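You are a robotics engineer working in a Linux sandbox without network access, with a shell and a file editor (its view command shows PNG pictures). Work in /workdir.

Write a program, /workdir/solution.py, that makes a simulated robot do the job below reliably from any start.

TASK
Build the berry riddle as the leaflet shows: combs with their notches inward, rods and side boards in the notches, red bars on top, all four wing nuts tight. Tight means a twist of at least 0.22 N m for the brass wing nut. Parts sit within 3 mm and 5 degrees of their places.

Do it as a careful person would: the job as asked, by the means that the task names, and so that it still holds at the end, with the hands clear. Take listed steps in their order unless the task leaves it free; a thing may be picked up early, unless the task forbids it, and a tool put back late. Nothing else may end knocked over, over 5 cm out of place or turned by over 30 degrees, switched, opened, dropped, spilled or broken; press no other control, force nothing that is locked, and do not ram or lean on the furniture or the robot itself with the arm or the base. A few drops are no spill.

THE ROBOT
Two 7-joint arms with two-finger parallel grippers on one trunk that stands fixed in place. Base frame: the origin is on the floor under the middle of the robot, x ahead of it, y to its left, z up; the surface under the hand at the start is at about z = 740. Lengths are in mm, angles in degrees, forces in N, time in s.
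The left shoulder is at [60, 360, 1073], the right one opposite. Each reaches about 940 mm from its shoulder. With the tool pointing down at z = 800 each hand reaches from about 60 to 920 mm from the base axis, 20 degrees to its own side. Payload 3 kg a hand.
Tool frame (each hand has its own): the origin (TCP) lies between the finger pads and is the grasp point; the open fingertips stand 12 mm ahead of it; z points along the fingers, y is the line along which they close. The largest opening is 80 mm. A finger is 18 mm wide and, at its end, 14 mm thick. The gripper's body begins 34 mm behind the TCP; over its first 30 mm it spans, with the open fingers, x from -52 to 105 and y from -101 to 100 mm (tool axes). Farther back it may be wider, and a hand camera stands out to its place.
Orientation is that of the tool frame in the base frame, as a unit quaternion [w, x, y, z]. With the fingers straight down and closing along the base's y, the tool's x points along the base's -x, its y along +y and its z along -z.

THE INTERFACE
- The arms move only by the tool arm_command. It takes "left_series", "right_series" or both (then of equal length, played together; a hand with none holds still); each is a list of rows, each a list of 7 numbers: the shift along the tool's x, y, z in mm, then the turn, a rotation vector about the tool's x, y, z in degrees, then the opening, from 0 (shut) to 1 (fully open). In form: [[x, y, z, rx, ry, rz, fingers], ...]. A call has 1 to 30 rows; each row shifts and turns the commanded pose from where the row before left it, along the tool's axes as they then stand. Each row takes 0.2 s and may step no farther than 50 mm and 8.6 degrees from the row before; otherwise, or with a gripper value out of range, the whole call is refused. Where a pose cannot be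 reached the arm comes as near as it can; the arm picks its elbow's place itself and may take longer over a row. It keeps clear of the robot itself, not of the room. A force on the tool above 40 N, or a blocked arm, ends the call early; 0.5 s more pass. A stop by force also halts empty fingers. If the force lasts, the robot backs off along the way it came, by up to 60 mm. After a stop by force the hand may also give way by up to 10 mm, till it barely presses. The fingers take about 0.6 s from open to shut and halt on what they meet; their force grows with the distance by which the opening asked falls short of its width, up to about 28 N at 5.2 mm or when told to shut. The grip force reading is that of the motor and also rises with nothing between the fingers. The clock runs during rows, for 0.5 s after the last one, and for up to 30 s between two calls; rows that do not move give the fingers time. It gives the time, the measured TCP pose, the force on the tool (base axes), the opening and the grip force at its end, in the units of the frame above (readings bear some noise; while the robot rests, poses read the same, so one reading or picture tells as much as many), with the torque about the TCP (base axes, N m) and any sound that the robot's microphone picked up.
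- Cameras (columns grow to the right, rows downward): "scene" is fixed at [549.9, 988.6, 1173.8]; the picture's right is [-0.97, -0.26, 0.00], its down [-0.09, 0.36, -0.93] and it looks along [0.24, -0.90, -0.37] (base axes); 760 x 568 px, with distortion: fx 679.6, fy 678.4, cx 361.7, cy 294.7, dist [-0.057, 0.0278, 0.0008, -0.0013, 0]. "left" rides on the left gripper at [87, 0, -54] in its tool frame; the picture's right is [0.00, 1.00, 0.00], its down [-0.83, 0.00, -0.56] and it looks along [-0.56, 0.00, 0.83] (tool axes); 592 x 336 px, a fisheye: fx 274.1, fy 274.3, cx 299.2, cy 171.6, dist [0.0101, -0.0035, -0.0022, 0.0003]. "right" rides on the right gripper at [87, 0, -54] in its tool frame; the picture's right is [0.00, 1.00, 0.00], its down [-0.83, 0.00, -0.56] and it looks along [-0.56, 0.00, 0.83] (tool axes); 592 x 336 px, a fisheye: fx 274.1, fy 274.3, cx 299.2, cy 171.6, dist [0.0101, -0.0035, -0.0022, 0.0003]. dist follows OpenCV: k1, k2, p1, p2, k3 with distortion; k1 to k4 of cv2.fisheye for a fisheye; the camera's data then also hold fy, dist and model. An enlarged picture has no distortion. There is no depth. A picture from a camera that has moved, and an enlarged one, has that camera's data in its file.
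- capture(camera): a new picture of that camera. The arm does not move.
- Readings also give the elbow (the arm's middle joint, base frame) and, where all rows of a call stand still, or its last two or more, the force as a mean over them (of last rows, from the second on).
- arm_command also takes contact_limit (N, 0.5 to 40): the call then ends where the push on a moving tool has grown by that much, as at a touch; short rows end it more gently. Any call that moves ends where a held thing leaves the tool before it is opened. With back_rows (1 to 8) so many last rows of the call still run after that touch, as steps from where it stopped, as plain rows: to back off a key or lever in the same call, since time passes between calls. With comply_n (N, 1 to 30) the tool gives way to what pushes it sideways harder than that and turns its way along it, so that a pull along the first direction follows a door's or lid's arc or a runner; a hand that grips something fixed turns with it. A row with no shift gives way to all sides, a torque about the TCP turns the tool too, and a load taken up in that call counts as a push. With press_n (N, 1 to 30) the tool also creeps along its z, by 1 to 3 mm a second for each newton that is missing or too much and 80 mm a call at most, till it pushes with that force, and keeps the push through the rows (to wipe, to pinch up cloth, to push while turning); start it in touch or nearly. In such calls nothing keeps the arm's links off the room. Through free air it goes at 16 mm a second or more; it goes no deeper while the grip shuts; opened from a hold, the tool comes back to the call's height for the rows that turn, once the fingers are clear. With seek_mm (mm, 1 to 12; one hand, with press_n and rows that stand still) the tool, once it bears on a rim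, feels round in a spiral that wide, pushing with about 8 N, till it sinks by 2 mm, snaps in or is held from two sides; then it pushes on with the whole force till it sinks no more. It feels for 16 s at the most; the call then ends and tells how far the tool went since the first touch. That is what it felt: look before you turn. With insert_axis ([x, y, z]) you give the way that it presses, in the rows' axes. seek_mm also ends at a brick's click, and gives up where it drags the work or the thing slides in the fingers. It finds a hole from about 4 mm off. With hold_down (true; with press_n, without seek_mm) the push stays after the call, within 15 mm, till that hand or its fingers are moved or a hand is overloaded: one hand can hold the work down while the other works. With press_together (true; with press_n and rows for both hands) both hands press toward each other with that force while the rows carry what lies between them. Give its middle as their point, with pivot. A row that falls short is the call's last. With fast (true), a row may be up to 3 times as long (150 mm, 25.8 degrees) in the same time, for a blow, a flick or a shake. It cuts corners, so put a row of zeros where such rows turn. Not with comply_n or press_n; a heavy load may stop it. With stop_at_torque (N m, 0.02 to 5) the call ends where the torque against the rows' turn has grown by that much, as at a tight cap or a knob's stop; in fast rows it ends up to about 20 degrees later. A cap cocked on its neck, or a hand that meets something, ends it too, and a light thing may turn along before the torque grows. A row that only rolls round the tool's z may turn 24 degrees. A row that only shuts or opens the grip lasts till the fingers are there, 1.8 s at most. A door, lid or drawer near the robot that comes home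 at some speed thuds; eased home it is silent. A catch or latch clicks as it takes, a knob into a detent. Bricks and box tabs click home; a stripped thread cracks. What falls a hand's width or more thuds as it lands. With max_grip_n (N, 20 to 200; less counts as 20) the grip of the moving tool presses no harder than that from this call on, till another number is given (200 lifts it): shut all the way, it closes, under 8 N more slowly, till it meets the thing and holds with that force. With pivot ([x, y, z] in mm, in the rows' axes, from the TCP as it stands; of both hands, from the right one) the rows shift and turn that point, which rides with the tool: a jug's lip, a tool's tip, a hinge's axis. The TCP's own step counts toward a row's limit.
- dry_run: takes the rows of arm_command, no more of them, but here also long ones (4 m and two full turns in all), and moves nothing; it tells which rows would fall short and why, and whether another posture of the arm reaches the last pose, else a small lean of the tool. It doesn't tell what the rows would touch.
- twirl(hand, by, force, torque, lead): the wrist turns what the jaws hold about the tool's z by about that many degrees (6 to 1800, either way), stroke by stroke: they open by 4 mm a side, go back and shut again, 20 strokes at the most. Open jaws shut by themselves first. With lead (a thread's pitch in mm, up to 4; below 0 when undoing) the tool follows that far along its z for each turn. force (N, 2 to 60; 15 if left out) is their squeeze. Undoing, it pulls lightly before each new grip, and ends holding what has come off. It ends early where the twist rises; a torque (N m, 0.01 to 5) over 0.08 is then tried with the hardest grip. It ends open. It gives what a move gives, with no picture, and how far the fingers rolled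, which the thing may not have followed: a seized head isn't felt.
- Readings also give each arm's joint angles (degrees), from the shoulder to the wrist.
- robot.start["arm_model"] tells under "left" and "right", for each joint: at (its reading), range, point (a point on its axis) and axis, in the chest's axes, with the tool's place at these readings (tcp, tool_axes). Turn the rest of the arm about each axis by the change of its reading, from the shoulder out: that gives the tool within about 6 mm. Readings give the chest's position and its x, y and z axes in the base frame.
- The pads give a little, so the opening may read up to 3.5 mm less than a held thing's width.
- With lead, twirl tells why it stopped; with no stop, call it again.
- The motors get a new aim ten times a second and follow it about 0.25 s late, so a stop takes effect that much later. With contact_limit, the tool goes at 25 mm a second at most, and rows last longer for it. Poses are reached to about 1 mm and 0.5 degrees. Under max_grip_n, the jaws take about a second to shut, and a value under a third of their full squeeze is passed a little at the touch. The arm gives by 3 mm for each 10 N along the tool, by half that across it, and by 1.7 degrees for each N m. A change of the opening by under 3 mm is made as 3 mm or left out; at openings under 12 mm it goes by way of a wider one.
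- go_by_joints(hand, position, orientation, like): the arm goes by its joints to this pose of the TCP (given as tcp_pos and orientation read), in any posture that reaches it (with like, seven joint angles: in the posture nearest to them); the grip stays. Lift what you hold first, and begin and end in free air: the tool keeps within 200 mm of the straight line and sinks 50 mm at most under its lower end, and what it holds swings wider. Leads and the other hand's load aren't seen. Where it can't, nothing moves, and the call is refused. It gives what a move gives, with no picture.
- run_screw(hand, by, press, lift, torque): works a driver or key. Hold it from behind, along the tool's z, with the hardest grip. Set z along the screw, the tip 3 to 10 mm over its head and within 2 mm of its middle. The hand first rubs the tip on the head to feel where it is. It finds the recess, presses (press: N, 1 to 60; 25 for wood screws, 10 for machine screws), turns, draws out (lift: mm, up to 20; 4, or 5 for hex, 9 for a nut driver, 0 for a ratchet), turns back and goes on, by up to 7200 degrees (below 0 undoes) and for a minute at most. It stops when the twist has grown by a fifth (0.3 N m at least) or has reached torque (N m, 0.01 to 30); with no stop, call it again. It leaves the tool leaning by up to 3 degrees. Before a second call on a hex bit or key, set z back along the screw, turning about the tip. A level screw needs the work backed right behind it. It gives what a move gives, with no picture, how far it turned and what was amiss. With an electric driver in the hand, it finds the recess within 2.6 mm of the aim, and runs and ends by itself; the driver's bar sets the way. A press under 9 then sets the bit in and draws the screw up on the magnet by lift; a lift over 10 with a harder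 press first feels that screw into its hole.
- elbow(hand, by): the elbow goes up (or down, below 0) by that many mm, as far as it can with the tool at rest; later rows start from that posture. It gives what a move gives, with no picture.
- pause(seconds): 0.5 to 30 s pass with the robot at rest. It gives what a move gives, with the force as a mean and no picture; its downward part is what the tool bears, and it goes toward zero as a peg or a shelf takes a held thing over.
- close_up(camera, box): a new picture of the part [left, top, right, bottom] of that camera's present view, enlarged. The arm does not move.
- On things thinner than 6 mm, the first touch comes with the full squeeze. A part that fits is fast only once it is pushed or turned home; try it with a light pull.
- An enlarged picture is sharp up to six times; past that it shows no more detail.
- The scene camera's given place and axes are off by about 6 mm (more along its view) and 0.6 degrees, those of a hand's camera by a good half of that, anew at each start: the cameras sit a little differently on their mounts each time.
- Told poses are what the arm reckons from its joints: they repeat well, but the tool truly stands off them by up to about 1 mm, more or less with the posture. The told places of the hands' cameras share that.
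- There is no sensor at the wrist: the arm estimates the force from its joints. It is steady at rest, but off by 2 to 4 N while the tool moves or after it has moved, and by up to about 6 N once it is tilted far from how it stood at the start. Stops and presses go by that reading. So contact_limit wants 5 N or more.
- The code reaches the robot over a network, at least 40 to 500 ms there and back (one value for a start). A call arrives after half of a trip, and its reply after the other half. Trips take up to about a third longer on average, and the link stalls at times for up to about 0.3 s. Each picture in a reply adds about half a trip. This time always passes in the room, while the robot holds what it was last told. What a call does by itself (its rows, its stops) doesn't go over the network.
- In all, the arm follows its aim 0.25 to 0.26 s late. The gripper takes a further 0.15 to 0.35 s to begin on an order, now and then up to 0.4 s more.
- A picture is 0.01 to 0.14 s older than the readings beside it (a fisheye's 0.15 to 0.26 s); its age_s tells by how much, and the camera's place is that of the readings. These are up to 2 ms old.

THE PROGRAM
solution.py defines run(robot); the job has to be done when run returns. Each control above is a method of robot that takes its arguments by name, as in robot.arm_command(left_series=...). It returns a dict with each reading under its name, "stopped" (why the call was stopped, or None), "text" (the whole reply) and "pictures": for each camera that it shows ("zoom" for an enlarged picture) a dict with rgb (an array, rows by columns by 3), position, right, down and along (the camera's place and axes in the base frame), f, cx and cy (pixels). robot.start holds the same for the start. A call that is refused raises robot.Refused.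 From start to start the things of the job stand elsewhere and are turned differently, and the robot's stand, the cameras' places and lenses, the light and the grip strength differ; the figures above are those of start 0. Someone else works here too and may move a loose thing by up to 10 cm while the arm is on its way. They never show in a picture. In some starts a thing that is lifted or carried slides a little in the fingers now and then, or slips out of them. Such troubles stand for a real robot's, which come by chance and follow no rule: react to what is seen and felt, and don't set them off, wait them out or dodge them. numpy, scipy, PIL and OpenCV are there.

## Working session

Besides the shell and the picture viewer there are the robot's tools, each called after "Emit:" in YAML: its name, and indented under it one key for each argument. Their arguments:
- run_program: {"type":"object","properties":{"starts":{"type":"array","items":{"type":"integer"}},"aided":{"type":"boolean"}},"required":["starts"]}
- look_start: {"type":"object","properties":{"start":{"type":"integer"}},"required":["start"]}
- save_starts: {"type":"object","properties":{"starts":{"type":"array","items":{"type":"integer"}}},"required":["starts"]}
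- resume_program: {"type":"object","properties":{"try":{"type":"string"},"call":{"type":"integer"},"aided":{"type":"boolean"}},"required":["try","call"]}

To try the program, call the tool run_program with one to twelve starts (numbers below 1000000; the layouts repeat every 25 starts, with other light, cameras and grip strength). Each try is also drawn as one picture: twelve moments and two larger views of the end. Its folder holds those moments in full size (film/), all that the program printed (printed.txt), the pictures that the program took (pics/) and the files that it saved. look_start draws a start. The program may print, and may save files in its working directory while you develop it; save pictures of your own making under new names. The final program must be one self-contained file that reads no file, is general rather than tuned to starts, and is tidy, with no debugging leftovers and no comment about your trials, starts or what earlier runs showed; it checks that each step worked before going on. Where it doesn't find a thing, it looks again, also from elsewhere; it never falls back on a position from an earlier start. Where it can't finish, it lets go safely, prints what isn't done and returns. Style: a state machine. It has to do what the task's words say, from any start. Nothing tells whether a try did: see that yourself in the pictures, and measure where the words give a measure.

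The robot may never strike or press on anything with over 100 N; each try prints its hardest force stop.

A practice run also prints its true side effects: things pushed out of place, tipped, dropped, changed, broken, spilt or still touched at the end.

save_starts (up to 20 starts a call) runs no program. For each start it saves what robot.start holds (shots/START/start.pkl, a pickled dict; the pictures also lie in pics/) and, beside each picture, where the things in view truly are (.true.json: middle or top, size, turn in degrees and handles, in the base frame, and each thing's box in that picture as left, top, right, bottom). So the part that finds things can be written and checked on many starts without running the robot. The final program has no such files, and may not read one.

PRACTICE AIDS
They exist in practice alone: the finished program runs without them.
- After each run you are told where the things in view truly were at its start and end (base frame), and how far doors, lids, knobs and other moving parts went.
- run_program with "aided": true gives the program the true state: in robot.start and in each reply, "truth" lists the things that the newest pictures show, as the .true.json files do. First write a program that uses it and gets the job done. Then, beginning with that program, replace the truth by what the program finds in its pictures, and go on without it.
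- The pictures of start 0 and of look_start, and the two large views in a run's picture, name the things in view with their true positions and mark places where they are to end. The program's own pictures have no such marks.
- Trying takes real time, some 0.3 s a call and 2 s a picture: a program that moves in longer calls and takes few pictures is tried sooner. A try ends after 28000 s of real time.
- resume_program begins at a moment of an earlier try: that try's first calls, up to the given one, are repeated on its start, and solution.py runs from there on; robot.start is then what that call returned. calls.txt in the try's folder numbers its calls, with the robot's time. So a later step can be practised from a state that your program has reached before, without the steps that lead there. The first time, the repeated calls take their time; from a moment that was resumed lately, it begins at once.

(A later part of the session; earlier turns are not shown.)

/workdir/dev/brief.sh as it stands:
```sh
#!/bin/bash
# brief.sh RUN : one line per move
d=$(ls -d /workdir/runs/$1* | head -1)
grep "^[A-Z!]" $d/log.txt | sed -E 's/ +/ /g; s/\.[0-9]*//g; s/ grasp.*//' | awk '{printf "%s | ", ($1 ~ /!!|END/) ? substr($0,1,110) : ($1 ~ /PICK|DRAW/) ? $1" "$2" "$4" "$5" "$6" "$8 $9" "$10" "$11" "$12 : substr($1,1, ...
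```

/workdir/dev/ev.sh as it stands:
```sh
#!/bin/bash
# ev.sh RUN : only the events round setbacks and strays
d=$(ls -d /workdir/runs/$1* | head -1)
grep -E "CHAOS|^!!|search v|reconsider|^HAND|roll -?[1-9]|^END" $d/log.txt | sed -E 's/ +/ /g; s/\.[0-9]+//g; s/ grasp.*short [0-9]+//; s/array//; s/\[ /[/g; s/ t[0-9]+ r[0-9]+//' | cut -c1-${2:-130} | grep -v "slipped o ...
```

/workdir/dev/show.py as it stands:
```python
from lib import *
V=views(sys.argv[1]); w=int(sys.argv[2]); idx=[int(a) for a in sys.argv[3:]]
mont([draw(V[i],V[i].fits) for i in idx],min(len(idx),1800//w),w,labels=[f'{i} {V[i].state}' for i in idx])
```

```bash
cd /workdir && cat src/40_survey.py
```

```text
# ---------------------------------------------------------------- finding the parts on the table

CELL = 2.0
GRID = np.stack(np.meshgrid(np.arange(440, 1100, CELL), np.arange(-760, 760, CELL), [TABLE_Z], indexing="ij"), -1)[:, :, 0]
CLUTTER_HEIGHT = 16.0

# The height of the top, and the rectangles (weight, length, width) that add up to that top and to its surround.
LOOKS = {
    BASE: (32, [(1, 258, 190), (-1, 216, 168)], [(1, 300, 232), (-1, 272, 204), (1, 190, 130)]),
    BAR: (26, [(1, 190, 22)], [(1, 222, 46), (-1, 198, 30)]),
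    COMB: (20, [(1, 190, 22)], [(1, 222, 46), (-1, 198, 30)]),
    BOARD: (26, [(1, 214, 6)], [(1, 286, 50), (-1, 254, 26)]),
    ROD: (14, [(1, 238, 6)], [(1, 282, 38), (-1, 254, 18)]),
    NUT: (12, [(1, 30, 6), (1, 14, 14)], [(1, 58, 42), (-1, 46, 26)]),
}
SEARCH_REACH = {BASE: [12, 12, 4, 0.7, 0.7, 3], BAR: [14, 10, 0, 0, 0, 3], COMB: [14, 10, 0, 0, 0, 3],
                BOARD: [20, 14, 0, 0, 0, 3], ROD: [12, 7, 7, 0, 2, 2], NUT: [6, 6, 0, 0, 0, 25]}
# The rolls at which a toppled part comes to rest; with its ends swapped, they give all the ways that it can lie.
TOPPLED = {BAR: (90,), BOARD: (90, 180), COMB: (90, 180, -90), NUT: (90, 122, 180)}


class Part:
    def __init__(self, shape, pose):
        self.shape, self.pose = shape, pose

    @property
    def solid(self):
        return self.shape.boxes, self.pose

    @property
    def points(self):
        return apply(self.pose, self.shape.skin)

    @property
    def astray(self):
        """Whether it has toppled, or rides on something."""
        return laid_level(self.shape, self.pose) is None


def joined(parts):
    """Parts that sit squarely on the first of them, as one shape in its frame."""
    shape = Shape("riddle", None, 0)
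    for part in parts:
        place = inverse(parts[0].pose) @ part.pose
        place[:3, :3] = place[:3, :3].round()
        edges, rounds = part.shape.edges[::2 if part.shape is BASE else 3] @ place[:3, :3].T, part.shape.rounds[::6]
        shape.add_edges(edges[:, 0] + place[:3, 3], *edges[:, 1:].transpose(1, 0, 2))
        shape.rounds = np.r_[shape.rounds, np.c_[apply(place, rounds[:, :3]), rounds[:, 3:6] @ place[:3, :3].T, rounds[:, 6]]]
        shape.cores = np.r_[shape.cores, np.sort(apply(place, part.shape.cores), axis=1)]
    return shape


def cells(points):
    """Where points lie on the grid."""
    index = np.round((points[..., :2] - GRID[0, 0, :2]) / CELL).astype(int)
    return tuple(np.clip(index, 0, np.array(GRID.shape[:2]) - 1).T)


def laid_level(shape, pose):
    """The pose lying level on the table, or a rod's on the rack; None where it is far from that."""
    heights = TABLE_Z + ROD_RADIUS + np.array([0, RACK_HEIGHT]) if shape is ROD else [TABLE_Z]
    z = min(heights, key=lambda height: abs(height - pose[2, 3]))
    level = abs(pose[2, 0]) < 0.05 and tilt_of(pose) < 8 or shape is NUT and tilt_of(pose) < 25
    return flat_pose(*pose[:2, 3], z, yaw_of(pose)) if level and abs(z - pose[2, 3]) < 4.5 else None


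def upright(shape, pose):
    """A rod's roll means nothing, and a bar is the same upside down."""
    if shape in (ROD, BAR) and pose[2, 2] < -0.7:
        pose = pose @ shape.rolled(180)
    return unrolled(pose) if shape is ROD else pose


def reach_in(axes, reach):
    """A reach that is given in some frame, in the nearest of these other axes."""
    return (np.reshape(reach, (2, 3)) @ np.abs(axes[:3, :3]).round()).ravel()


def locate(views, shape, guess, reach, others):
    """Fits a part that lies somewhere; one picture tells little of its height, so it is taken to lie level if it may."""
    found = fit(views, shape, guess, reach_in(spin(x=90 * round(roll_of(guess) / 90)), reach), others=others)
    level = laid_level(shape, found.pose)
    if level is not None:
        laid = refine(views, shape, level, level, [reach[0], reach[1], 0.03, 0, 0, reach[5]], others)
        if laid.support > found.support - 0.12:
            return laid
    return Fit(upright(shape, found.pose), found.support, found.points)


def seek(views, shape, pose):
    """Fits a thing that may have been pushed across the table, from where it was outward."""
    steps = itertools.product(range(-100, 101, 25), range(-100, 101, 25), (0, -11, 11, -22, 22))
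    best = Fit(pose)
    for x, y, yaw in sorted(steps, key=lambda step: math.hypot(*step[:2]) + 8 * abs(step[2])):
        found = fit(views, shape, pose @ flat_pose(x, y, 0, yaw), [16, 16, 0, 0, 0, 6])
        best = found if found.support > best.support and found.points > 200 else best
        if best.support > 0.68:
            break
    return best


def fit_on_stud(views, guess):
    """Fits a nut, whichever way its wings stand."""
    best = Fit(guess, 0.33)
    for turn in (0, -45, 45, 90):
        if best.support < 0.6:
            found = fit(views, NUT, guess @ spin(z=turn), [2, 2, 3, 0, 0, 25], [0.5, 0.5, 3, 0, 0, 25])
            best = found if found.support > best.support else best
    return best


def reconsider(views, shape, found, others):
    """Where the fit of a part is doubtful, it may lie on another of its faces."""
    best = found
    if 0.2 < found.support < 0.8 and shape in TOPPLED:
        middle = found.pose @ shift(*shape.spine[10])
        for roll, way in itertools.product((0, *TOPPLED[shape]), (0, 180)):
            other = locate(views, shape, shape.lying(middle @ spin(z=way), roll), SEARCH_REACH[shape], others)
            if other.support > max(best.support, found.support + 0.1) and other.points > found.points / 2:
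                best = other
    return best


def from_above(view, image, height=0.0):
    """An image of the view, laid on the grid at a height over the table."""
    pixels, depth = view.project(GRID.reshape(-1, 3) + height * Z)
    pixels[depth < 20] = -9
    return cv2.remap(image.astype(np.float32), pixels.reshape(*GRID.shape[:2], 2).astype(np.float32), None, cv2.INTER_LINEAR)


def cover(view, solids, margin):
    """The pixels that these solids cover."""
    mask = np.zeros(view.rgb.shape[:2], np.uint8)
    for boxes, pose in solids:
        for block in boxes:
            pixels, depth = view.project(apply(pose, corners(block + [[-margin], [margin]])))
            if depth.min() > 5:
                cv2.fillConvexPoly(mask, cv2.convexHull(np.clip(pixels, -9999, 9999).round().astype(np.int32)), 1)
    return mask > 0


def colour_share(views, colour, solid, others):
    """How much of what the views would show of a solid has a colour; None where they show too little of it."""
    hits = total = 0
    for view in views:
        boxes, pose = solid
        mask = cover(view, [(boxes[boxes[:, 1, 2] > 3], pose)], -0.5) & ~cover(view, others + view.screens, 0.5)
        hits, total = hits + view.colours[colour][mask].sum(), total + mask.sum()
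    return hits / total if total > 60 else None


def hull(mask):
    filled = np.zeros(mask.shape, np.uint8)
    if mask.any():
        cv2.fillConvexPoly(filled, cv2.convexHull(cv2.findNonZero(mask.astype(np.uint8))), 1)
    return filled > 0


def patches_of(mask, least):
    """The connected patches of at least so many cells."""
    labels, _ = ndimage.label(mask)
    return [labels == label for label in 1 + np.flatnonzero(np.bincount(labels.ravel())[1:] >= least)]


class Survey:
    """What a set of views from above tells of the table."""

    def __init__(self, views):
        self.views = views
        self.bare = np.any([from_above(view, view.colours["table"]) > 0.5 for view in views], axis=0)
        white = np.any([from_above(view, view.colours["white"] & ~cover(view, view.screens, 4)) > 0.5 for view in views], axis=0)
        nothing = np.zeros_like(self.bare)
        blue = ndimage.binary_closing(ndimage.binary_opening(self.bare, iterations=2), iterations=3)
        self.table = hull(max(patches_of(blue, 500), key=np.sum, default=nothing))
        self.inner = ndimage.binary_erosion(self.table, iterations=5)
        white = ndimage.binary_opening(white & ~self.bare & ndimage.binary_dilation(self.table, iterations=15), iterations=2)
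        self.leaflet = hull(max(patches_of(white, 300), key=lambda patch: GRID[patch, 0].mean(), default=nothing))

    def clutter(self, known):
        """The cells on which something stands that is none of the known parts: the rods' rack, say."""
        solids = [part.solid for part in known]
        strange = np.any([from_above(view, view.colours["bright"] & ~cover(view, solids + view.screens, 3.0), CLUTTER_HEIGHT) > 0.5
                          for view in self.views], axis=0)
        strange = ndimage.binary_opening(strange & self.inner & ~self.bare & ~self.leaflet, np.ones((4, 4)))
        return ndimage.binary_closing(strange, np.ones((13, 13)))

    def candidates(self, view, shape, known):
        """Places where one view shows a patch of the shape's size and colour, as (score, pose)."""
        height, inside, around = LOOKS[shape]
        valid = from_above(view, ~cover(view, view.screens + [part.solid for part in known], 1.0), height)
        valid *= from_above(view, np.ones(view.rgb.shape[:2]), height) > 0.99
        shown = from_above(view, view.colours[shape.colour], height) * valid * (self.table & ~self.leaflet)
        patches = ndimage.binary_opening(shown > 0.5, np.ones((3, 3))) | (shape is BOARD) & (shown > 0.5)
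        area = sum(weight * length * width for weight, length, width in inside) / CELL ** 2
        if patches.sum() < 0.3 * area:
            return []
        centre, radius = cv2.minEnclosingCircle(cv2.findNonZero(patches.astype(np.uint8)))
        half, both, found = int(radius) + 20, np.dstack([shown, valid]), []
        for yaw in np.arange(0, 180, 15.0 if shape is NUT else 2.5 if shape in (ROD, BOARD) else 4.0):
            c, s = math.cos(math.radians(yaw)), math.sin(math.radians(yaw))
            turn = np.array([[s, c], [c, -s]])
            to_grid = np.c_[turn, centre - turn @ [half, half]]
            turned = cv2.warpAffine(both, to_grid, (2 * half, 2 * half), flags=cv2.INTER_LINEAR | cv2.WARP_INVERSE_MAP)
            top, rim = (sum(weight * cv2.boxFilter(turned, -1, (int(length / CELL), int(width / CELL)), normalize=False)
                            for weight, length, width in rectangles) for rectangles in (inside, around))
            score = top[..., 0] / (0.5 * np.maximum(top[..., 1], 0.5 * area) + 0.5 * area)
            score -= (4 if shape is NUT else 1) * (rim[..., 0] + 2) / (rim[..., 1] + 2)
            for row, column in np.argwhere((score > 0.4) & (score >= cv2.dilate(score, np.ones((9, 21))))):
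                j, i = to_grid @ [column, row, 1]
                z = TABLE_Z + (12 if shape is ROD else 0)
                found.append((score[row, column], flat_pose(*(GRID[0, 0, :2] + CELL * np.array([i, j])), z, yaw)))
        return found

    def match(self, shape, guess, others):
        """The shape fitted near a guess, and a score for it."""
        ways = (0, 180) if shape is COMB else (0,)
        best = max((locate(self.views, shape, guess @ spin(z=way), SEARCH_REACH[shape], others) for way in ways),
                   key=lambda found: found.support)
        share = colour_share(self.views, shape.colour, (shape.cores, best.pose), others) or 0.0
        doubt = 0.15 if Part(shape, best.pose).astray else 0.0
        if shape is ROD and best.pose[2, 3] < TABLE_Z + RACK_HEIGHT:   # a board that is seen on edge looks much like it
            doubt = max(doubt, 0.1)
        return (best.support - doubt) * min(1.0, share / 0.6) * self.inner[cells(best.pose[:3, 3])], best

    def find(self, wanted, known, earlier=()):
        """Finds so many more parts of each shape, besides the known ones; it also tries where some were seen earlier."""
        found = []
        for group in ((BASE,), (BAR,), (COMB,), (BOARD, ROD), (NUT,)):
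            shapes = [shape for shape in group if shape in wanted]
            matches, others = [], [part.solid for part in known + found]
            for shape in shapes:
                hints = [part.pose for part in earlier if part.shape is shape and rests(part, known + [p for p in earlier if p is not part])]
                tried = list(hints)
                places = [place for view in self.views for place in self.candidates(view, shape, known + found)]
                most = len(tried) // 2 + 4 + sum(2 * wanted[s] for s in shapes)
                for _, guess in sorted(places, key=lambda place: -place[0]):
                    if len(tried) < most and not any(alike(guess, pose) for pose in tried):
                        tried.append(guess)
                for score, best in (self.match(shape, guess, others) for guess in tried):
                    matches.append((score + 0.1 * any(alike(best.pose, hint) for hint in hints), best, shape))
            for score, best, shape in sorted(matches, key=lambda match: -match[0]):
                if (score > 0.5 and sum(other.shape is shape for other in found) < wanted[shape]
                        and (shape is BASE or has_room(Part(shape, best.pose), known + found))):
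                    found.append(Part(shape, reconsider(self.views, shape, best, others).pose))
        return found


def alike(a, b):
    along, across = np.abs(difference(a, b)[:2])
    return along < 25 and across < 14 and (abs(wrap(yaw_of(a) - yaw_of(b), 180)) < 9 or along < 10)


def overlap(a, b):
    """Whether one part would reach into another."""
    into = inverse(b.pose) @ a.pose
    return ((box_distance(apply(into, a.shape.skin), b.shape.boxes) < -2.5).mean() > 0.04
            or a.shape is not BASE and (box_distance(apply(into, a.shape.spine), b.shape.boxes) < 3).mean() > 0.15)


def has_room(part, others):
    return part.points[:, 2].min() > TABLE_Z - 4 and not any(overlap(part, other) or overlap(other, part) for other in others)


def rests(part, others):
    """Whether the table, the rack or the other parts bear a part on both sides of its middle."""
    points = part.points
    borne = points[:, 2] < TABLE_Z + RACK_HEIGHT + 5
    for other in others:
        borne |= box_distance(apply(inverse(other.pose), points), other.shape.boxes) < 6
    along = part.shape.skin[borne, 0]
    return along.min(initial=99) < 20 and along.max(initial=-99) > -20
```

```bash
cd /workdir && awk '/^CHECK c152/,/^ENTER c181/' runs/032_start62/log.txt | cut -c1-170 | head -70
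```

```text
CHECK c152 t356 r393
    fit v50 riddle s0.88 n791 [ 0.21  0.82  0.35  0.2  -0.01  0.04]
    refine v50 riddle s0.87 n776 [-0.1  -0.15  0.02  0.   -0.    0.04]
    refine v50 comb s0.95 n825 [ 0.2  -0.42 -0.    0.    0.    0.03]
    refine v50 comb s0.95 n825 [ 0.    0.01 -0.    0.03  0.   -0.  ]
    refine v50 comb s0.15 n124 [-0.42  0.57 -0.   -0.03 -0.   -0.07]
SURVEY c156 t361 r397
    fit v52 riddle s0.85 n895 [ 0.52 -0.04 -0.   -0.    0.   -0.3 ]
    found 16 bar 861 -399 740 y178 t0; bar 805 -294 740 y4 t0; comb 812 -244 740 y-177 t0; rod 770 348 758 y-0 t0; rod 770 389 758 y0 t0; rod 770 304 758 y-0 t0; rod 770 
CHOOSE c165 t378 r432
PICK c165 t378 r432 right comb at [ 811.73 -243.76  740.   -177.2     0.  ] to [ 677.25  116.82  772.02 -179.87    0.  ] grasp [-34.    0.   20.5] gap 33.000000013124314 
    fit v56 comb s0.68 n309 [-0.24  0.19 -0.77 -0.12 -0.04  0.1 ]
    refine v56 comb s0.67 n307 [ 0.34  0.03 -0.   -0.   -0.    0.01]
    fit v57 comb s0.68 n230 [-0.66  0.21 -0.13 -0.05  0.07  0.01]
    refine v57 comb s0.68 n228 [ 0.17  0.01 -0.   -0.    0.    0.  ]
    align [-0.41 -0.   -0.48 -0.11 -0.    0.18] -> [-0.41 -0.   -0.48 -0.11 -0.    0.18] 0
    sink 38.0 [-0.26  0.25  0.22 -0.11 -0.03  0.23] F [-0.3 -0.5 -0.7]
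    shut 24.0 -> 23.4
    fit v58 comb s0.52 n109 [-0.98  0.33 -0.51 -0.05  0.27 -0.04]
    fit v58 comb s0.28 n61 [ 3.14 -0.37  2.57  0.29  2.62 -0.41]
    fit v58 comb s0.29 n66 [ 2.76 -1.2   4.57  0.44  2.69 -0.4 ]
    fit v58 comb s0.23 n65 [-4.2  -0.66 -0.31  0.11  3.96 -0.07]
    fit v58 comb s0.52 n109 [-0.98  0.33 -0.51 -0.05  0.27 -0.04]
APPROACH c176 t417 r451
    fit v59 riddle s0.87 n408 [ 0.11 -0.02  0.04  0.12 -0.13 -0.07]
    refine v59 riddle s0.85 n394 [ 0.02 -0.04  0.    0.   -0.   -0.01]
    refine v59 comb s0.92 n373 [-0.17  0.17 -0.    0.    0.    0.07]
AIM c178 t420 r455
    fit v60 comb s0.48 n101 [ 0.08 -0.07  0.1  -0.14 -0.01  0.01]
    fit v60 comb s0.33 n73 [ 5.49 -0.69  3.76  0.23  2.22 -0.3 ]
    fit v60 comb s0.28 n76 [ 5.45 -0.7   3.39  0.17 -4.01 -0.02]
    fit v60 comb s0.21 n63 [-4.73 -1.2  -0.58  0.37 -2.94 -0.2 ]
    fit v60 comb s0.48 n101 [ 0.26 -0.03  0.25 -0.06 -0.02  0.01]
    fit v60 stud s0.24 n9 [ 0.09  0.   -0.   -0.    0.   -0.  ]
    align [ 0.18 -0.13 -0.13 -0.18  0.08 -0.26] -> [ 0.18 -0.13 -0.13 -0.18  0.08 -0.26] 0
ENTER c181 t426 r460
```

```bash
cd /workdir && ./py dev/show.py 032_start62 560 56 57 58 48 49 60
```

```text
(no output)
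```

View /tmp/a.png

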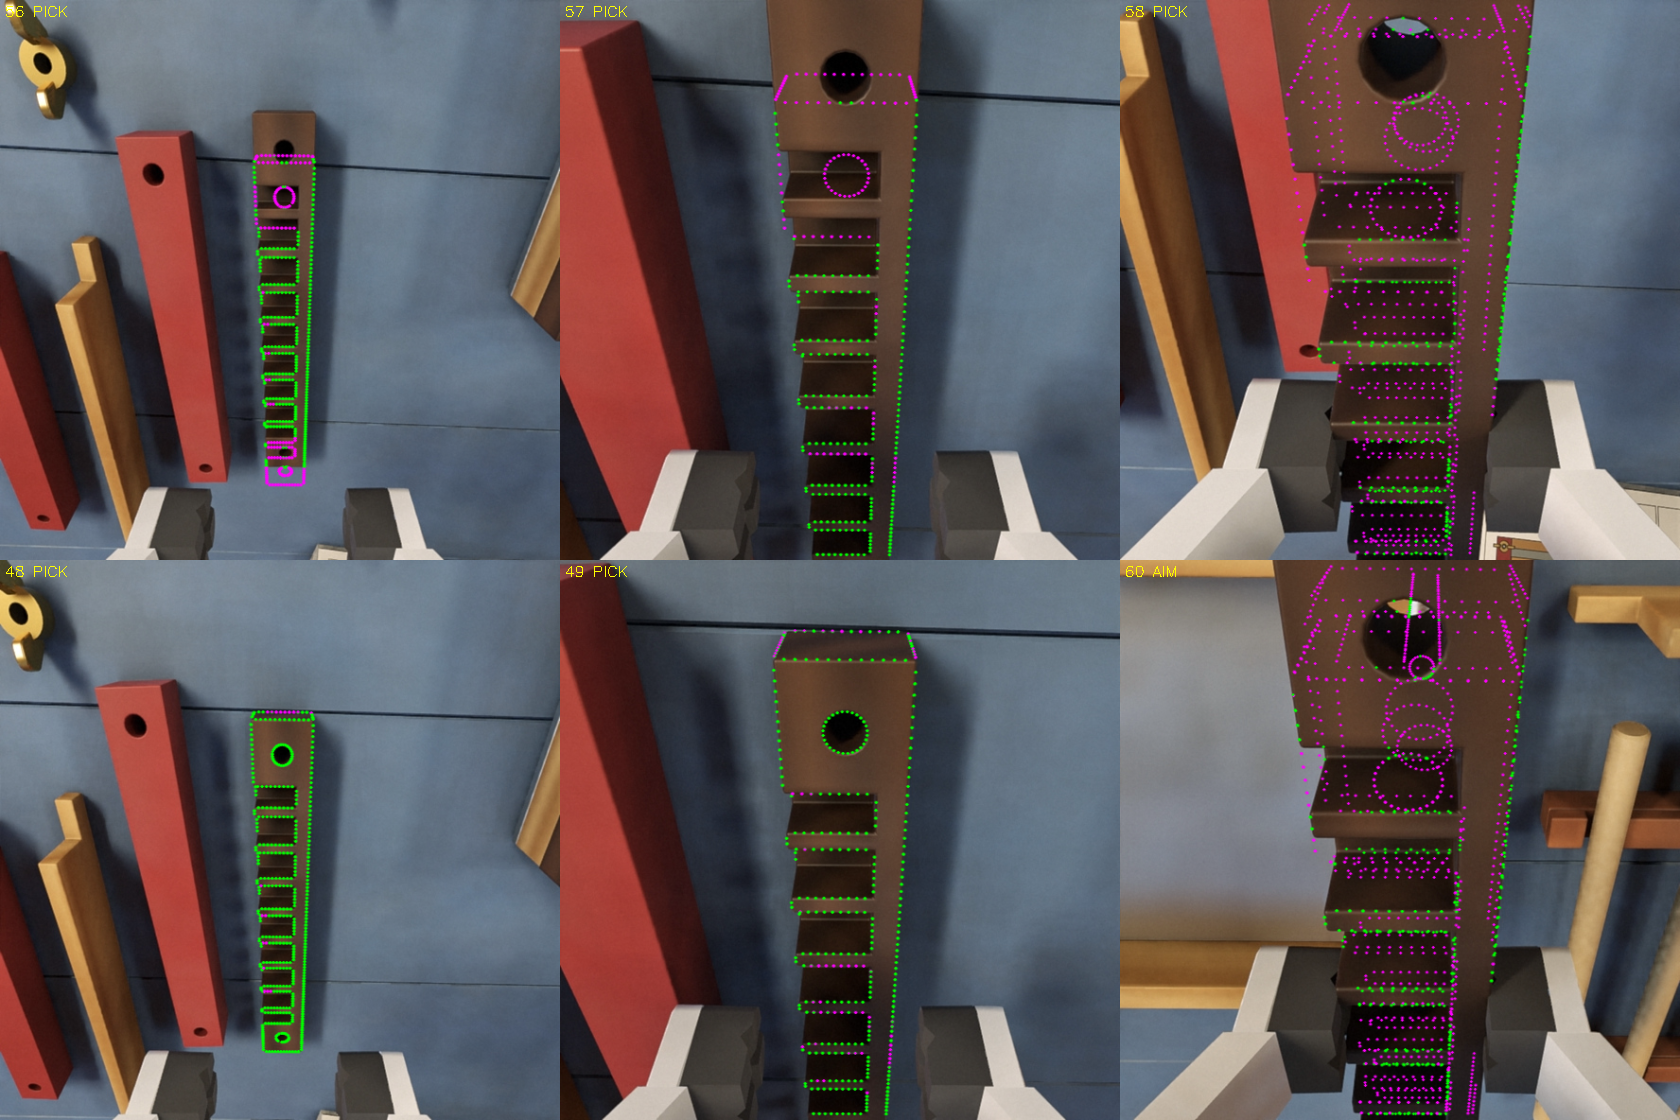

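```bash
cd /workdir && cat src/30_vision.py
```

```text
# ---------------------------------------------------------------- fitting shapes to pictures

TABLE_TINT = np.array([-2.8, -11.0])


class View:
    """An enlarged (pinhole) picture, with the correction of its camera's told place."""

    def __init__(self, picture, corrections, hand, screens=()):
        u, _, vt = np.linalg.svd(np.c_[picture["right"], picture["down"], picture["along"]])
        self.told = frame(picture["position"], u @ vt)
        self.corrections, self.hand, self.screens = corrections, hand, list(screens)
        self.f, self.centre = picture["f"], np.array([picture["cx"], picture["cy"]]) - 0.5
        self.rgb = np.ascontiguousarray(picture["rgb"], np.uint8)
        self.size = np.array(self.rgb.shape[1::-1])
        self.lab = cv2.cvtColor(cv2.GaussianBlur(self.rgb.astype(np.float32) / 255, (0, 0), 0.7), cv2.COLOR_RGB2Lab)

    @property
    def pose(self):
        return self.told @ self.corrections[self.hand]

    def colours(self):
        """The pixels of each of the colours on the table, balanced by the table's own blue."""
        light, tint = self.lab[..., 0], self.lab[..., 1:]
        blue = (tint[..., 0] < 3) & (tint[..., 1] < 1) & (light > 15)
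        if blue.mean() > 0.1:
            cast = np.median(tint[blue], axis=0) - TABLE_TINT
            tint = tint - cast * np.minimum(light / np.median(light[blue]), 1)[..., None] * 0.8
        a, b = tint[..., 0], tint[..., 1]
        hue, chroma = np.degrees(np.arctan2(b, a)), np.hypot(a, b)
        return {"table": (b < -1.5) & (a < 5),
                "brass": (b > 3) & (hue > 60),
                "wood": (hue > 66) & (hue < 112) & (chroma > 15),
                "brown": (hue > 20) & (hue < 75) & (a > 1.5) & (chroma < 28) & (light < 58),
                "red": (np.abs(hue) < 43) & (a > 20),
                "bright": (chroma > 13) & (b > 3),
                "white": (chroma < 20) & (b > 0) & (light > 55)}

    def project(self, points, camera=None):
        """Pixels and depths of points."""
        local = apply(inverse(self.pose if camera is None else camera), points)
        depth = np.maximum(local[:, 2], 1e-3)
        return self.centre + self.f * local[:, :2] / depth[:, None], local[:, 2]

    def at_height(self, pixels, z):
        """Where the sight lines through pixels are at a height."""
        rays = np.c_[(pixels - self.centre) / self.f, np.ones(len(pixels))] @ self.pose[:3, :3].T
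        return self.pose[:3, 3] + rays * ((z - self.pose[2, 3]) / np.minimum(rays[:, 2], -1e-3))[:, None]

    def sees(self, points, others=(), border=4):
        pixels, depth = self.project(points)
        seen = (depth > 12) & ((pixels > border) & (pixels < self.size - 1 - border)).all(1)
        for boxes, pose in [*others, *self.screens]:
            if seen.any():
                back = inverse(pose)
                eye, local = apply(back, self.pose[:3, 3]), apply(back, points[seen])
                if rays_blocked(eye, local, np.array([[boxes[:, 0].min(0), boxes[:, 1].max(0)]])).any():
                    seen[seen] = ~rays_blocked(eye, local, boxes)
        return seen


def sample(image, pixels):
    flat = pixels.reshape(len(pixels), -1, 2).astype(np.float32)
    values = cv2.remap(image, flat, None, cv2.INTER_LINEAR, borderMode=cv2.BORDER_REPLICATE)
    return values.reshape(pixels.shape[:-1] + image.shape[2:])


class Scan:
    """How strong the picture's edges are across each visible edge point of a shape."""

    def __init__(self, view, shape, pose, others):
        self.view, self.shape = view, shape
        points, tangents, outward = shape.outline(apply(inverse(pose), view.pose[:3, 3]))
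        seen = view.sees(apply(pose, points), others)
        points, tangents, outward = points[seen], tangents[seen], outward[seen]
        pixels, _ = view.project(apply(pose, points))
        along = view.project(apply(pose, points + 0.1 * tangents))[0] - pixels
        away = view.project(apply(pose, points + 0.1 * outward))[0] - pixels
        normals = unit(along)[:, ::-1] * [1, -1]
        normals *= np.where((normals * away).sum(1) < 0, -1, 1)[:, None]
        cells = np.c_[pixels // 2.5, np.round(np.abs(normals[:, 0]) * 2)]
        keep = np.unique(cells, axis=0, return_index=True)[1] if len(cells) else np.zeros(0, int)
        rim = keep[outward[keep].any(1)]
        if len(rim):  # A crease that runs right beside the outline cannot be told from it.
            apart = pixels[keep, None] - pixels[rim]
            beside = ((np.abs((apart * normals[rim]).sum(2)) < 3) & (np.linalg.norm(apart, axis=2) < 25)
                      & (np.abs(normals[keep] @ normals[rim].T) > 0.99))
            keep = keep[outward[keep].any(1) | ~beside.any(1)]
        self.points, self.pixels, self.normals = points[keep], pixels[keep], normals[keep]
        self.on_outline = outward[keep].any(1)

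    def moved(self, pose, camera=None):
        """How far each point lies across its edge, in pixels, with the shape at this pose."""
        return ((self.view.project(apply(pose, self.points), camera)[0] - self.pixels) * self.normals).sum(1)

    def slopes(self, pose):
        return np.stack([(self.moved(pose @ offset(step)) - self.moved(pose)) / 0.02 for step in 0.02 * np.eye(6)], 1)

    def strengths(self, reach):
        """Colour change at each whole pixel from -reach to reach across the edges."""
        across = np.arange(-reach - 1, reach + 2)[None, :, None, None] * self.normals[:, None, None]
        along = np.array([-1.5, 0, 1.5])[None, None, :, None] * (self.normals[:, ::-1] * [1, -1])[:, None, None]
        colours = sample(self.view.lab, self.pixels[:, None, None] + across + along).mean(2)
        return np.linalg.norm((colours[:, 2:] - colours[:, :-2]) * [0.6, 1, 1], axis=2)

    def trust(self, reach):
        """An edge of the outline counts for little unless the part's colour lies within it."""
        if self.shape is BASE or not self.shape.colour:
            return np.ones((len(self.pixels), 2 * reach + 1), np.float32)
        within = self.pixels[:, None] + (np.arange(-reach, reach + 1) - 2.0)[None, :, None] * self.normals[:, None]
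        share = sample(self.view.colours[self.shape.colour].view(np.uint8) * 255, within) / 255
        return np.where(self.on_outline[:, None], 0.25 + 0.75 * share, 1.0).astype(np.float32)

    def peaks(self, reach):
        """The place and the weight of the likeliest edge within reach of each point."""
        strength = self.strengths(reach + 1)
        left, middle, right = strength[:, :-2], strength[:, 1:-1], strength[:, 2:]
        place = np.arange(-reach, reach + 1) + 0.5 * (right - left) / np.maximum(2 * middle - left - right, 1e-3)
        clear = ((middle >= left) & (middle > right) & (middle > 1.5)) * middle ** 2 / (middle ** 2 + 25) * self.trust(reach)
        best = np.argmax(clear * np.sqrt(middle) * np.exp(-np.clip(place / reach, -9, 9) ** 2), axis=1)
        rows = np.arange(len(best))
        return np.clip(place[rows, best], -reach - 1, reach + 1), clear[rows, best]


@dataclasses.dataclass
class Fit:
    pose: np.ndarray
    support: float = 0.0   # the share of the visible edge points that the pictures bear out
    points: int = 0        # and their number


def scans_of(views, shape, pose, others):
    return [scan for scan in (Scan(view, shape, pose, others) for view in views) if len(scan.points)]


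def search(views, shape, pose, reach, others=()):
    """The pose within reach (mm and degrees, in the shape's axes) whose edges lie best on the pictures'."""
    scans = scans_of(views, shape, pose, others)
    if not scans:
        return pose
    slopes = [scan.slopes(pose) * reach for scan in scans]
    half = int(np.clip(np.percentile(np.abs(np.concatenate(slopes)).sum(1), 90), 5, 70))
    strength = np.concatenate([scan.strengths(half) for scan in scans])
    strength *= strength >= ndimage.maximum_filter1d(strength, 3, axis=1)
    strength = strength ** 2 / (strength ** 2 + 64) * np.concatenate([scan.trust(half) for scan in scans])
    slopes, random = np.concatenate(slopes), np.random.default_rng(0)
    # The few points that tell of some direction (the ends of a rod, say) count for more.
    weights = (slopes @ np.linalg.inv(slopes.T @ slopes + 100 * np.eye(6)) * slopes).sum(1)
    weights = np.minimum(weights / max(weights.mean(), 1e-9), 12) + 0.5
    chance = np.minimum(300 * weights / weights.sum(), 1)
    thin = random.random(len(chance)) < chance
    strength, slopes, weights = strength[thin], slopes[thin].astype(np.float32), (weights / chance)[thin]
    rows, weights = np.arange(len(slopes), dtype=np.int32) * (2 * half + 1), np.float32(weights / weights.sum())
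    trials = random.uniform(-1, 1, (2500, 6))
    trials[0] = 0
    for width in (0.12, 0.06, 0.03, 0.015):
        blur = np.maximum(0.9, 0.7 * width * np.linalg.norm(slopes, axis=1))[:, None]
        score = strength.copy()
        for step in range(1, min(half, int(2 * np.percentile(blur, 90)) + 1) + 1):
            fade = np.exp(-0.5 * (step / blur) ** 2)
            score[:, step:] = np.maximum(score[:, step:], strength[:, :-step] * fade)
            score[:, :-step] = np.maximum(score[:, :-step], strength[:, step:] * fade)
        score[:, [0, -1]] = score.mean(1, keepdims=True)
        places = np.clip(trials.astype(np.float32) @ slopes.T + half + 0.5, 0, 2 * half).astype(np.int32)
        total = score.ravel()[places + rows] @ weights - 0.004 * (trials ** 2 * (np.array(reach) > 0)).sum(1)
        best = trials[np.argsort(-total)[:30]]
        leaps = np.repeat(best[:5], 100, 0)
        leaps[np.arange(500), random.integers(0, 6, 500) * (np.arange(500) % 2)] = random.uniform(-1, 1, 500)
        trials = np.concatenate([best, leaps, np.repeat(best, 30, 0) + random.normal(0, width, (900, 6))])
    return pose @ offset(best[0] * reach)


def robust(misses, scale):
    return 1 / (1 + (misses / scale) ** 2) ** 2


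def refine(views, shape, pose, prior, sigma, others=()):
    """Least squares on the nearest edges; sigma tells how far the pose may stray from the prior.

    A seventh unknown takes up the fraction of a pixel by which blur widens or narrows the outline.
    """
    stiffness = 1 / np.maximum(np.r_[sigma, 0.5], 1e-4) ** 2
    result = Fit(pose)
    for reach, scale in ((4, 2.5), (3, 1.5), (2, 1.0)):
        scans = scans_of(views, shape, pose, others)
        if not scans:
            return Fit(pose)
        slopes = np.concatenate([np.c_[scan.slopes(pose), scan.on_outline] for scan in scans])
        places, weights = (np.concatenate(column) for column in zip(*(scan.peaks(reach) for scan in scans)))
        strayed, step = np.r_[-difference(pose, prior), 0], np.zeros(7)
        for _ in range(5):
            weighted = slopes.T * weights * robust(places - slopes @ step, scale)
            step = np.linalg.solve(weighted @ slopes + np.diag(stiffness), weighted @ places - stiffness * strayed)
        pose = pose @ offset(step[:6])
        hits = (np.abs(places - slopes @ step) < 1.2) & (weights > 0.2)
        result = Fit(pose, float(hits.mean()), int(hits.sum()))
    return result


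def fit(views, shape, guess, reach, sigma=None, others=()):
    """Refines the guess, and the best pose that a search round it gives; the better of the two."""
    reach = np.array(reach, float)
    near, far = (refine(views, shape, pose, guess, reach if sigma is None else sigma, others)
                 for pose in (guess, search(views, shape, guess, reach, others)))
    return near if near.support > far.support and near.points > 0.8 * far.points else far


def calibrate_camera(views, shape, start, fits):
    """Finds how a hand's camera truly sits, from a thing on the table seen with the hand turned several ways.

    The unknowns are the camera's correction, the thing's place and a small error of the arm in each view.
    It gives the thing's pose and the largest of those errors.
    """
    corrections, hand = views[0].corrections, views[0].hand
    sigma = np.r_[[5] * 3, [0.7] * 3, 100, 100, 0.5, 100, ([0.25] * 3 + [0.03] * 3) * len(views)]
    values = np.r_[difference(np.eye(4), corrections[hand]), np.zeros(len(sigma) - 6)]

    def poses(values, index):
        return (shift(*values[6:9]) @ start @ spin(z=values[9]),
                views[index].told @ offset(values[10 + 6 * index:][:6]) @ offset(values[:6]))

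    in_camera = [inverse(view.pose) @ found.pose for view, found in zip(views, fits)]
    for reach, scales in ((3, (30, 10, 4, 2)), (3, (2, 1.5)), (2, (1, 1))):
        scans = [Scan(view, shape, view.pose @ pose, ()) for view, pose in zip(views, in_camera)]
        peaks = [scan.peaks(reach) for scan in scans]
        for scale in scales:
            information, pull = np.diag(1 / sigma ** 2), -values / sigma ** 2
            for index, (scan, (places, weights)) in enumerate(zip(scans, peaks)):
                now = scan.moved(*poses(values, index))
                used = np.r_[:10, 10 + 6 * index + np.arange(6)]
                slopes = np.stack([(scan.moved(*poses(values + step, index)) - now) / 0.01
                                   for step in 0.01 * np.eye(len(values))[used]], 1)
                weighted = slopes.T * weights * robust(places - now, scale)
                information[np.ix_(used, used)] += weighted @ slopes
                pull[used] += weighted @ (places - now)
            values = values + np.linalg.solve(information, pull)
        in_camera = [inverse(camera) @ pose for pose, camera in (poses(values, index) for index in range(len(views)))]
    corrections[hand] = offset(values[:6])
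    return poses(values, 0)[0], np.abs(values[10:].reshape(-1, 6)[:, :3]).max()
```

```bash
cd /workdir && dev/ev.sh 032_start63 200; echo; dev/ev.sh 032_start70 200; echo; dev/ev.sh 032_start67 200; echo; grep -B8 -A2 "did not get where" runs/032_start62/log.txt | cut -c1-200
```

```text
!! PICK: the nut is not where it was
!! PICK: the right hand was stopped: stopped in row 11 (right hand): the force on the tool changed by as much as was asked; the commanded pose now lies on the row's line, as far along as the tool got
END c819 {'left': ([3, 1, -1, 0, -0, -0]), 'right': array([1, 0, 3, -0 , -0, -0])}

!! PICK: the comb is not where it was
!! PICK: the left hand was stopped: stopped in row 10 (left hand): the force on the tool changed by as much as was asked; the commanded pose now lies on the row's line, as far along as the tool got
END c788 {'left': ([-0, 0, 2, 0 , -0, 0]), 'right': array([3, 0, 0, 0, 0, -0])}

END c921 {'left': ([0, -3, -1, 0, -0, -0]), 'right': array([-0 , -1, -0, 0, -0 , 0])}

    stop c1185 stopped in row 17 (right hand): the torque grew by the amount asked; the commanded pose is now the measured one
    turn 6 [ 759.9 -120.4  835. ] h45 F [-0.1  0.  -0.3] T 0.5 gap 14.9 True t2458
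    opened: twist 0.5 -> -0.08
    fit v341 nut s0.62 n103 [-0.43 -0.38 -0.52  0.   -0.    0.2 ]
CHOOSE c1192 t2461 r2106
PICK c1192 t2461 r2108 right nut at [ 610.13 -188.53  740.    175.56    0.  ] to [ 600. -220.  740.  -90.    0.] grasp [-5.97 -0.   14.18] gap 28.50000000019686 short 0 roll 0
    fit v342 nut s0.97 n84 [-0.45 -0.73 -0.2  -0.41 -0.05 -0.37]
    refine v342 nut s0.98 n85 [-0.03  0.1  -0.   -0.    0.    0.02]
!! PICK: the right hand was stopped: it did not get where it was sent
RECOVER c1196 t2473 r2113
CHECK c1197 t2475 r2114
```

```bash
cd /workdir && for r in 63 70; do grep -B9 -A3 "was stopped" runs/032_start$r/log.txt | cut -c1-200; echo; done; dev/brief.sh 032_start67 | cut -c1-300 | awk 'length>150'; sed -n 1,217p src/50_arm.py
```

```text
CHOOSE c599 t1105 r1354
PICK c599 t1105 r1355 right nut at [ 619.   -196.42  740.    149.13    0.  ] to [ 660. -232.  740.  180.    0.] grasp [-4.02  0.   14.96] gap 28.50000000443776 short 0 roll 0
    fit v168 nut s0.93 n92 [ 0.34  0.   -0.26 -0.16 -0.13  0.14]
    refine v168 nut s0.92 n92 [ 0.03  0.02 -0.   -0.   -0.    0.04]
    fit v169 nut s0.70 n116 [-0.41 -0.09 -0.28 -0.13  0.03 -0.05]
    refine v169 nut s0.71 n117 [ 0.09 -0.01 -0.   -0.   -0.   -0.04]
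    align [ 0.03 -0.68 -0.47 -0.13  0.09  0.12] -> [ 0.03 -0.68 -0.47 -0.13  0.09  0.12] 0
    stop c606 stopped in row 11 (right hand): the force on the tool changed by as much as was asked; the commanded pose now lies on the row's line, as far along as the tool got
    sink 43.4 [ 0.9  -0.37 -1.3  -0.16  0.06  0.1 ] F [-0.6  0.9  1.2]
!! PICK: the right hand was stopped: stopped in row 11 (right hand): the force on the tool changed by as much as was asked; the commanded pose now lies on the row's line, as far along as the tool got
RECOVER c606 t1120 r1364
CHECK c607 t1121 r1365
    fit v170 riddle s0.89 n1513 [ 0.48 -0.38  0.53  0.01  0.05 -0.01]

CHOOSE c688 t1375 r1321
PICK c688 t1375 r1321 left nut at [ 608.97 -172.32  740.     29.49    0.  ] to [ 765.27  116.72  818.01 -120.71    0.  ] grasp [ 1.81  0.   14.77] gap 28.500000006045138 short 0 roll 0
    fit v181 nut s0.77 n92 [ 1.59 -0.11 -0.17  0.28  0.25  0.46]
    refine v181 nut s0.78 n92 [-0.05 -0.1  -0.    0.    0.   -0.03]
    fit v182 nut s0.70 n115 [ 0.67  0.22  0.63  0.2   0.05 -0.58]
    refine v182 nut s0.69 n113 [ 0.77  0.27  0.    0.   -0.   -0.15]
    align [ 0.14 -0.32  0.14  0.11 -0.12  0.02] -> [ 0.14 -0.32  0.14  0.11 -0.12  0.02] 0
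    stop c695 stopped in row 10 (left hand): the force on the tool changed by as much as was asked; the commanded pose now lies on the row's line, as far along as the tool got
    sink 43.1 [-1.93 -0.71 -6.23  0.23 -0.33 -0.08] F [-1.7  0.   0.2]
!! PICK: the left hand was stopped: stopped in row 10 (left hand): the force on the tool changed by as much as was asked; the commanded pose now lies on the row's line, as far along as the tool got
RECOVER c695 t1391 r1331
CHECK c696 t1393 r1332
    unwind left [-101.1, -72.0, 118.3, 60.4, 44.0, 73.3, 82.3] -> [-6.9, -29.9, -3.6, 149.8, -2.2, 59.9, -8.8] [-0.3   0.2  -0.5  -0.23 -0.11 -0.11] t7

PICK c422 r732 right nut [722 -342 740 19 | APPc432 | AIMc434 | ENTc437 | APPc440 | AIMc442 | ENTc445 | AIMc448 | ENTc452 | SEAc454 | TIGc455 | CHOc509 | 
PICK c509 r887 right nut [643 -362 740 -179 | APPc520 | AIMc522 | ENTc525 | APPc528 | AIMc530 | ENTc533 | AIMc536 | ENTc539 | SEAc541 | TIGc542 | CHOc628 | 
# ---------------------------------------------------------------- the arms

DOWN = frame(turn=np.diag([-1.0, 1.0, -1.0]))
MOUNT = frame((86.6, 0, -53.9), rotation((0, -34.2, 0)) @ np.c_[Y, -X, Z])
FULL_GAP = 80.0
STILL = np.zeros(6)
TRAVEL_Z = TABLE_Z + 145   # a carried part clears the studs
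TRAVEL_X = 770.0           # and the leaflet
OUT_OF_REACH = "it did not get where it was sent"
EASY_POSTURE = [0, -15, 0, 135, 0, 60, 0]   # the joints' angles at home


class Setback(Exception):
    """A step did not go as planned."""


class Misjudged(Setback):
    """A part lies otherwise than the plan took it to."""


def tool_pose(x, y, z, yaw=0.0, pitch=0.0):
    """Fingers down; at yaw 0 the camera is on the robot's side, and pitch raises it."""
    return flat_pose(x, y, z, yaw) @ DOWN @ spin(y=pitch)


def heading(tool):
    return math.degrees(math.atan2(-tool[0, 1], tool[1, 1]))


class Arm:
    def __init__(self, robot, name, readings, corrections):
        self.robot, self.name, self.readings, self.corrections = robot, name, readings, corrections
        self.side = 1 if name == "left" else -1
        self.lens = robot.start["pictures"][name]
        model = robot.start["arm_model"][name]
        points = np.array(model["point"])
        self.shoulder = points[0] + robot.start["chest position"]
        self.length = np.linalg.norm(points[3] - points[0]) + np.linalg.norm(points[4] - points[3])
        to_wrist = np.array(model["tool_axes"]) @ (points[4] - model["tcp"])
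        self.wrist_back, self.wrist_aside = -to_wrist[2], math.hypot(*to_wrist[:2])
        self.roll_range = model["range"][6]
        self.opening = min(1.0, self.gap / FULL_GAP)
        self.home = tool_pose(430, 430 * self.side, 1060)
        self.aim = self.pose   # the pose that the arm was last told to take
        self.least_gap = 0.0   # while the fingers hold something

    def reading(self, name):
        return self.readings[f"{self.name}_{name}"]

    @property
    def pose(self):
        w, x, y, z = self.reading("orientation")
        return frame(self.reading("tcp_pos"), Rotation.from_quat([x, y, z, w]).as_matrix())

    @property
    def gap(self):
        return self.reading("finger_gap")

    @property
    def force(self):
        return np.array(self.reading("wrist_force"))

    @property
    def twist(self):
        """The torque against a clockwise turn, seen from above."""
        return self.reading("wrist_torque")[2]

    def azimuth(self, tool):
        x, y, _ = tool[:3, 3] - self.shoulder
        return math.degrees(math.atan2(y, x))

    def roll(self, tool):
        """About how the wrist's last joint stands at a pose."""
        middle = np.mean(self.roll_range)
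        return middle + wrap(self.side * (heading(tool) - self.azimuth(tool)) - middle)

    def slack(self, tool):
        """By how much a pose is within reach, in mm or degrees of the wrist's roll."""
        axis = tool[:3, 2]
        to_shoulder = self.shoulder - (tool[:3, 3] - self.wrist_back * axis)
        stretch = np.linalg.norm(to_shoulder - self.wrist_aside * unit(to_shoulder - axis * (axis @ to_shoulder)))
        roll = self.roll(tool)
        return min(self.length - stretch, stretch - 300, roll - self.roll_range[0] - 8, self.roll_range[1] - 8 - roll)

    def nearer(self, tool, by):
        return shift(*unit((self.shoulder - tool[:3, 3]) * (X + Y)) * by) @ tool

    def poses(self, start, goals, stride):
        """The poses, a row apart, that lead through the goals, turning the way that the wrist allows."""
        for goal in goals:
            swing = self.side * (self.roll(goal) - self.roll(start)) + self.azimuth(goal) - self.azimuth(start)
            lean = rotation_vector(inverse(spin(z=swing) @ start) @ goal)
            count = max(distance(start, goal) / stride, (abs(swing) + np.linalg.norm(lean)) / 8)
            if start[2, 2] < -0.9999 and np.linalg.norm(lean) < 0.5:   # a row that only rolls may be longer
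                count = min(count, max(distance(start, goal) / min(stride, 1.0), abs(swing) / 23))
            count = math.ceil(count - 1e-4)
            for share in np.arange(1, count + 1) / max(count, 1):
                turn = rotation(Z * swing * share) @ start[:3, :3] @ rotation(lean * share)
                yield frame(start[:3, 3] + share * (goal[:3, 3] - start[:3, 3]), turn)
            start = goal

    def path(self, start, goals, stride):
        poses = [start, *self.poses(start, goals, stride)]
        return [difference(before, after) for before, after in zip(poses, poses[1:])]

    def play(self, steps, **options):
        """Runs steps given in the tool's axes, and tells why they were stopped, if they were.

        The robot takes rows to a tenth of a millimetre, so each row makes up for the rounding of the last.
        """
        exact = self.aim
        for first in range(0, len(steps), 30):
            rows, aim = [], self.aim
            for step in steps[first:first + 30]:
                exact = exact @ offset(step)
                row = difference(aim, exact).round(1)
                aim = aim @ offset(row)
                rows.append([*map(float, row), self.opening])
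            reply = self.robot.arm_command(**{f"{self.name}_series": rows}, **options)
            self.readings.update(reply)
            stopped = reply["stopped"] or (OUT_OF_REACH if distance(aim, self.pose) > 6 else None)
            self.aim = self.pose if stopped else aim
            if self.gap < self.least_gap:
                self.least_gap = 0.0
                raise Setback(f"the part has slipped out of the {self.name} hand")
            if stopped:
                return stopped
        return None

    def go(self, *goals, gap=None, stride=45.0, rest=3, **options):
        if gap is not None:
            self.opening = gap / FULL_GAP
        return self.play(self.path(self.aim, goals, stride) + [STILL] * rest, **options)

    def crossing(self, leave, reach):
        """The corners of a way on the robot's side of the leaflet, along which the arm can make the turn."""
        ends = [shift(x=min(0, TRAVEL_X - pose[0, 3])) @ pose for pose in (leave, reach)]
        ways = ([self.nearer(pose, by) for pose in ends] for by in range(0, 200, 25))
        return next((way for way in ways if min(map(self.slack, self.poses(way[0], way[1:], 45)), default=9) > 3), ends)

    def route(self, goal):
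        """Up, across, and down to the goal."""
        height = max(TRAVEL_Z, min(self.aim[2, 3], goal[2, 3]))
        leave, reach = (at_height(pose, max(height, pose[2, 3])) for pose in (self.aim, goal))
        far = abs(leave[1, 3] - reach[1, 3]) > 60 or abs(wrap(heading(leave) - heading(reach))) > 20
        return [leave, *(self.crossing(leave, reach) if far else []), reach, goal]

    def travel(self, goal, gap=None, rest=3, tolerance=8):
        if gap is not None and self.aim[2, 3] < TRAVEL_Z - 1:
            self.travel(self.route(goal)[0], rest=0, tolerance=20)
        stopped = self.go(*self.route(goal), gap=gap, rest=rest)
        if stopped == OUT_OF_REACH:
            stopped = self.go(*self.route(goal), rest=rest)
        if stopped != OUT_OF_REACH or distance(self.pose, goal) > tolerance:
            self.demand(stopped)
        miss = difference(self.aim, self.pose)   # after a stop, the robot's aim is known only roughly
        if rest and np.linalg.norm(miss[3:]) > 1.5:
            self.aim = self.pose
        elif rest and np.linalg.norm(miss[:3]) > 1.2:
            self.aim = frame(self.pose[:3, 3], self.aim[:3, :3])

    def wound_up(self):
        """In the course of many moves, the joints that turn along the arm may near their ends."""
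        return np.abs(self.reading("joint angles"))[[0, 2, 4]].max() > 100

    def unwind(self):
        self.travel(self.home, tolerance=150)
        x, y, z, w = Rotation.from_matrix(self.home[:3, :3]).as_quat()
        with contextlib.suppress(self.robot.Refused):
            self.readings.update(self.robot.go_by_joints(hand=self.name, position=self.home[:3, 3].tolist(),
                                                         orientation=[float(part) for part in (w, x, y, z)], like=EASY_POSTURE))
            self.aim = self.home if distance(self.pose, self.home) < 3 else self.pose

    def demand(self, stopped):
        if stopped:
            raise Setback(f"the {self.name} hand was stopped: {stopped}")

    def align(self, goal, tolerance, arm_length=0.0):
        """Brings the tool to a pose more closely than one move does; it shakes off friction by a hop."""
        for gain in (0.8, 0.6, 0.5, 0.4, 0.4, 0.3, 0.3, 0.3):
            miss, turn = goal[:3, 3] - self.pose[:3, 3], wrap(heading(goal) - heading(self.pose))
            if max(abs(miss @ goal[:3, 1]) + arm_length * abs(math.radians(turn)), 0.6 * np.linalg.norm(miss[:2])) < tolerance:
                break
            aim = frame(self.aim[:3, 3] + gain * miss, rotation(gain * turn * Z) @ self.aim[:3, :3])
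            self.demand(self.play(self.path(self.aim, [raised(aim, 3)], 9) + self.path(raised(aim, 3), [aim], 1.6) + [STILL] * 3))

    def sink(self, by, stride, limit):
        """Goes straight down, gently; tells whether it met something on the way."""
        return self.go(raised(self.aim, -by), stride=stride, contact_limit=limit)

    def open(self, gap):
        self.opening, self.least_gap = gap / FULL_GAP, 0.0
        self.play([STILL])

    def shut(self, width):
        """Tells whether the fingers met something of this width."""
        self.open(0)
        met = width - 4 < self.gap < width + 1.5
        self.least_gap = width - 5 if met else 0.0
        return met

    def look(self, points, margin=10, screens=()):
        """An enlarged picture of the part of the view in which the points lie."""
        local = apply(inverse(self.pose @ MOUNT @ self.corrections[self.name]), points)
        angle = np.arctan2(np.hypot(local[:, 0], local[:, 1]), local[:, 2])
        pixels = [self.lens["cx"], self.lens["cy"]] + self.lens["f"] * angle[:, None] * unit(local[:, :2])
        size = np.array(self.lens["rgb"].shape[1::-1])
        half = np.maximum(80, np.ptp(pixels, axis=0) / 2 + margin)
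        middle = (pixels.min(0) + pixels.max(0)) / 2
        corners = np.r_[np.clip(middle - half, 0, size - 30), np.clip(middle + half, 30, size)]
        reply = self.robot.close_up(camera=self.name, box=[int(value) for value in corners])
        view = View(reply["pictures"]["zoom"], self.corrections, self.name, screens)
        view.tool = view.told @ inverse(MOUNT)
        view.screens.append((np.concatenate([HAND[:2], finger_boxes(self.gap)]) + [[-1.5], [1.5]], view.tool))
        return view
```

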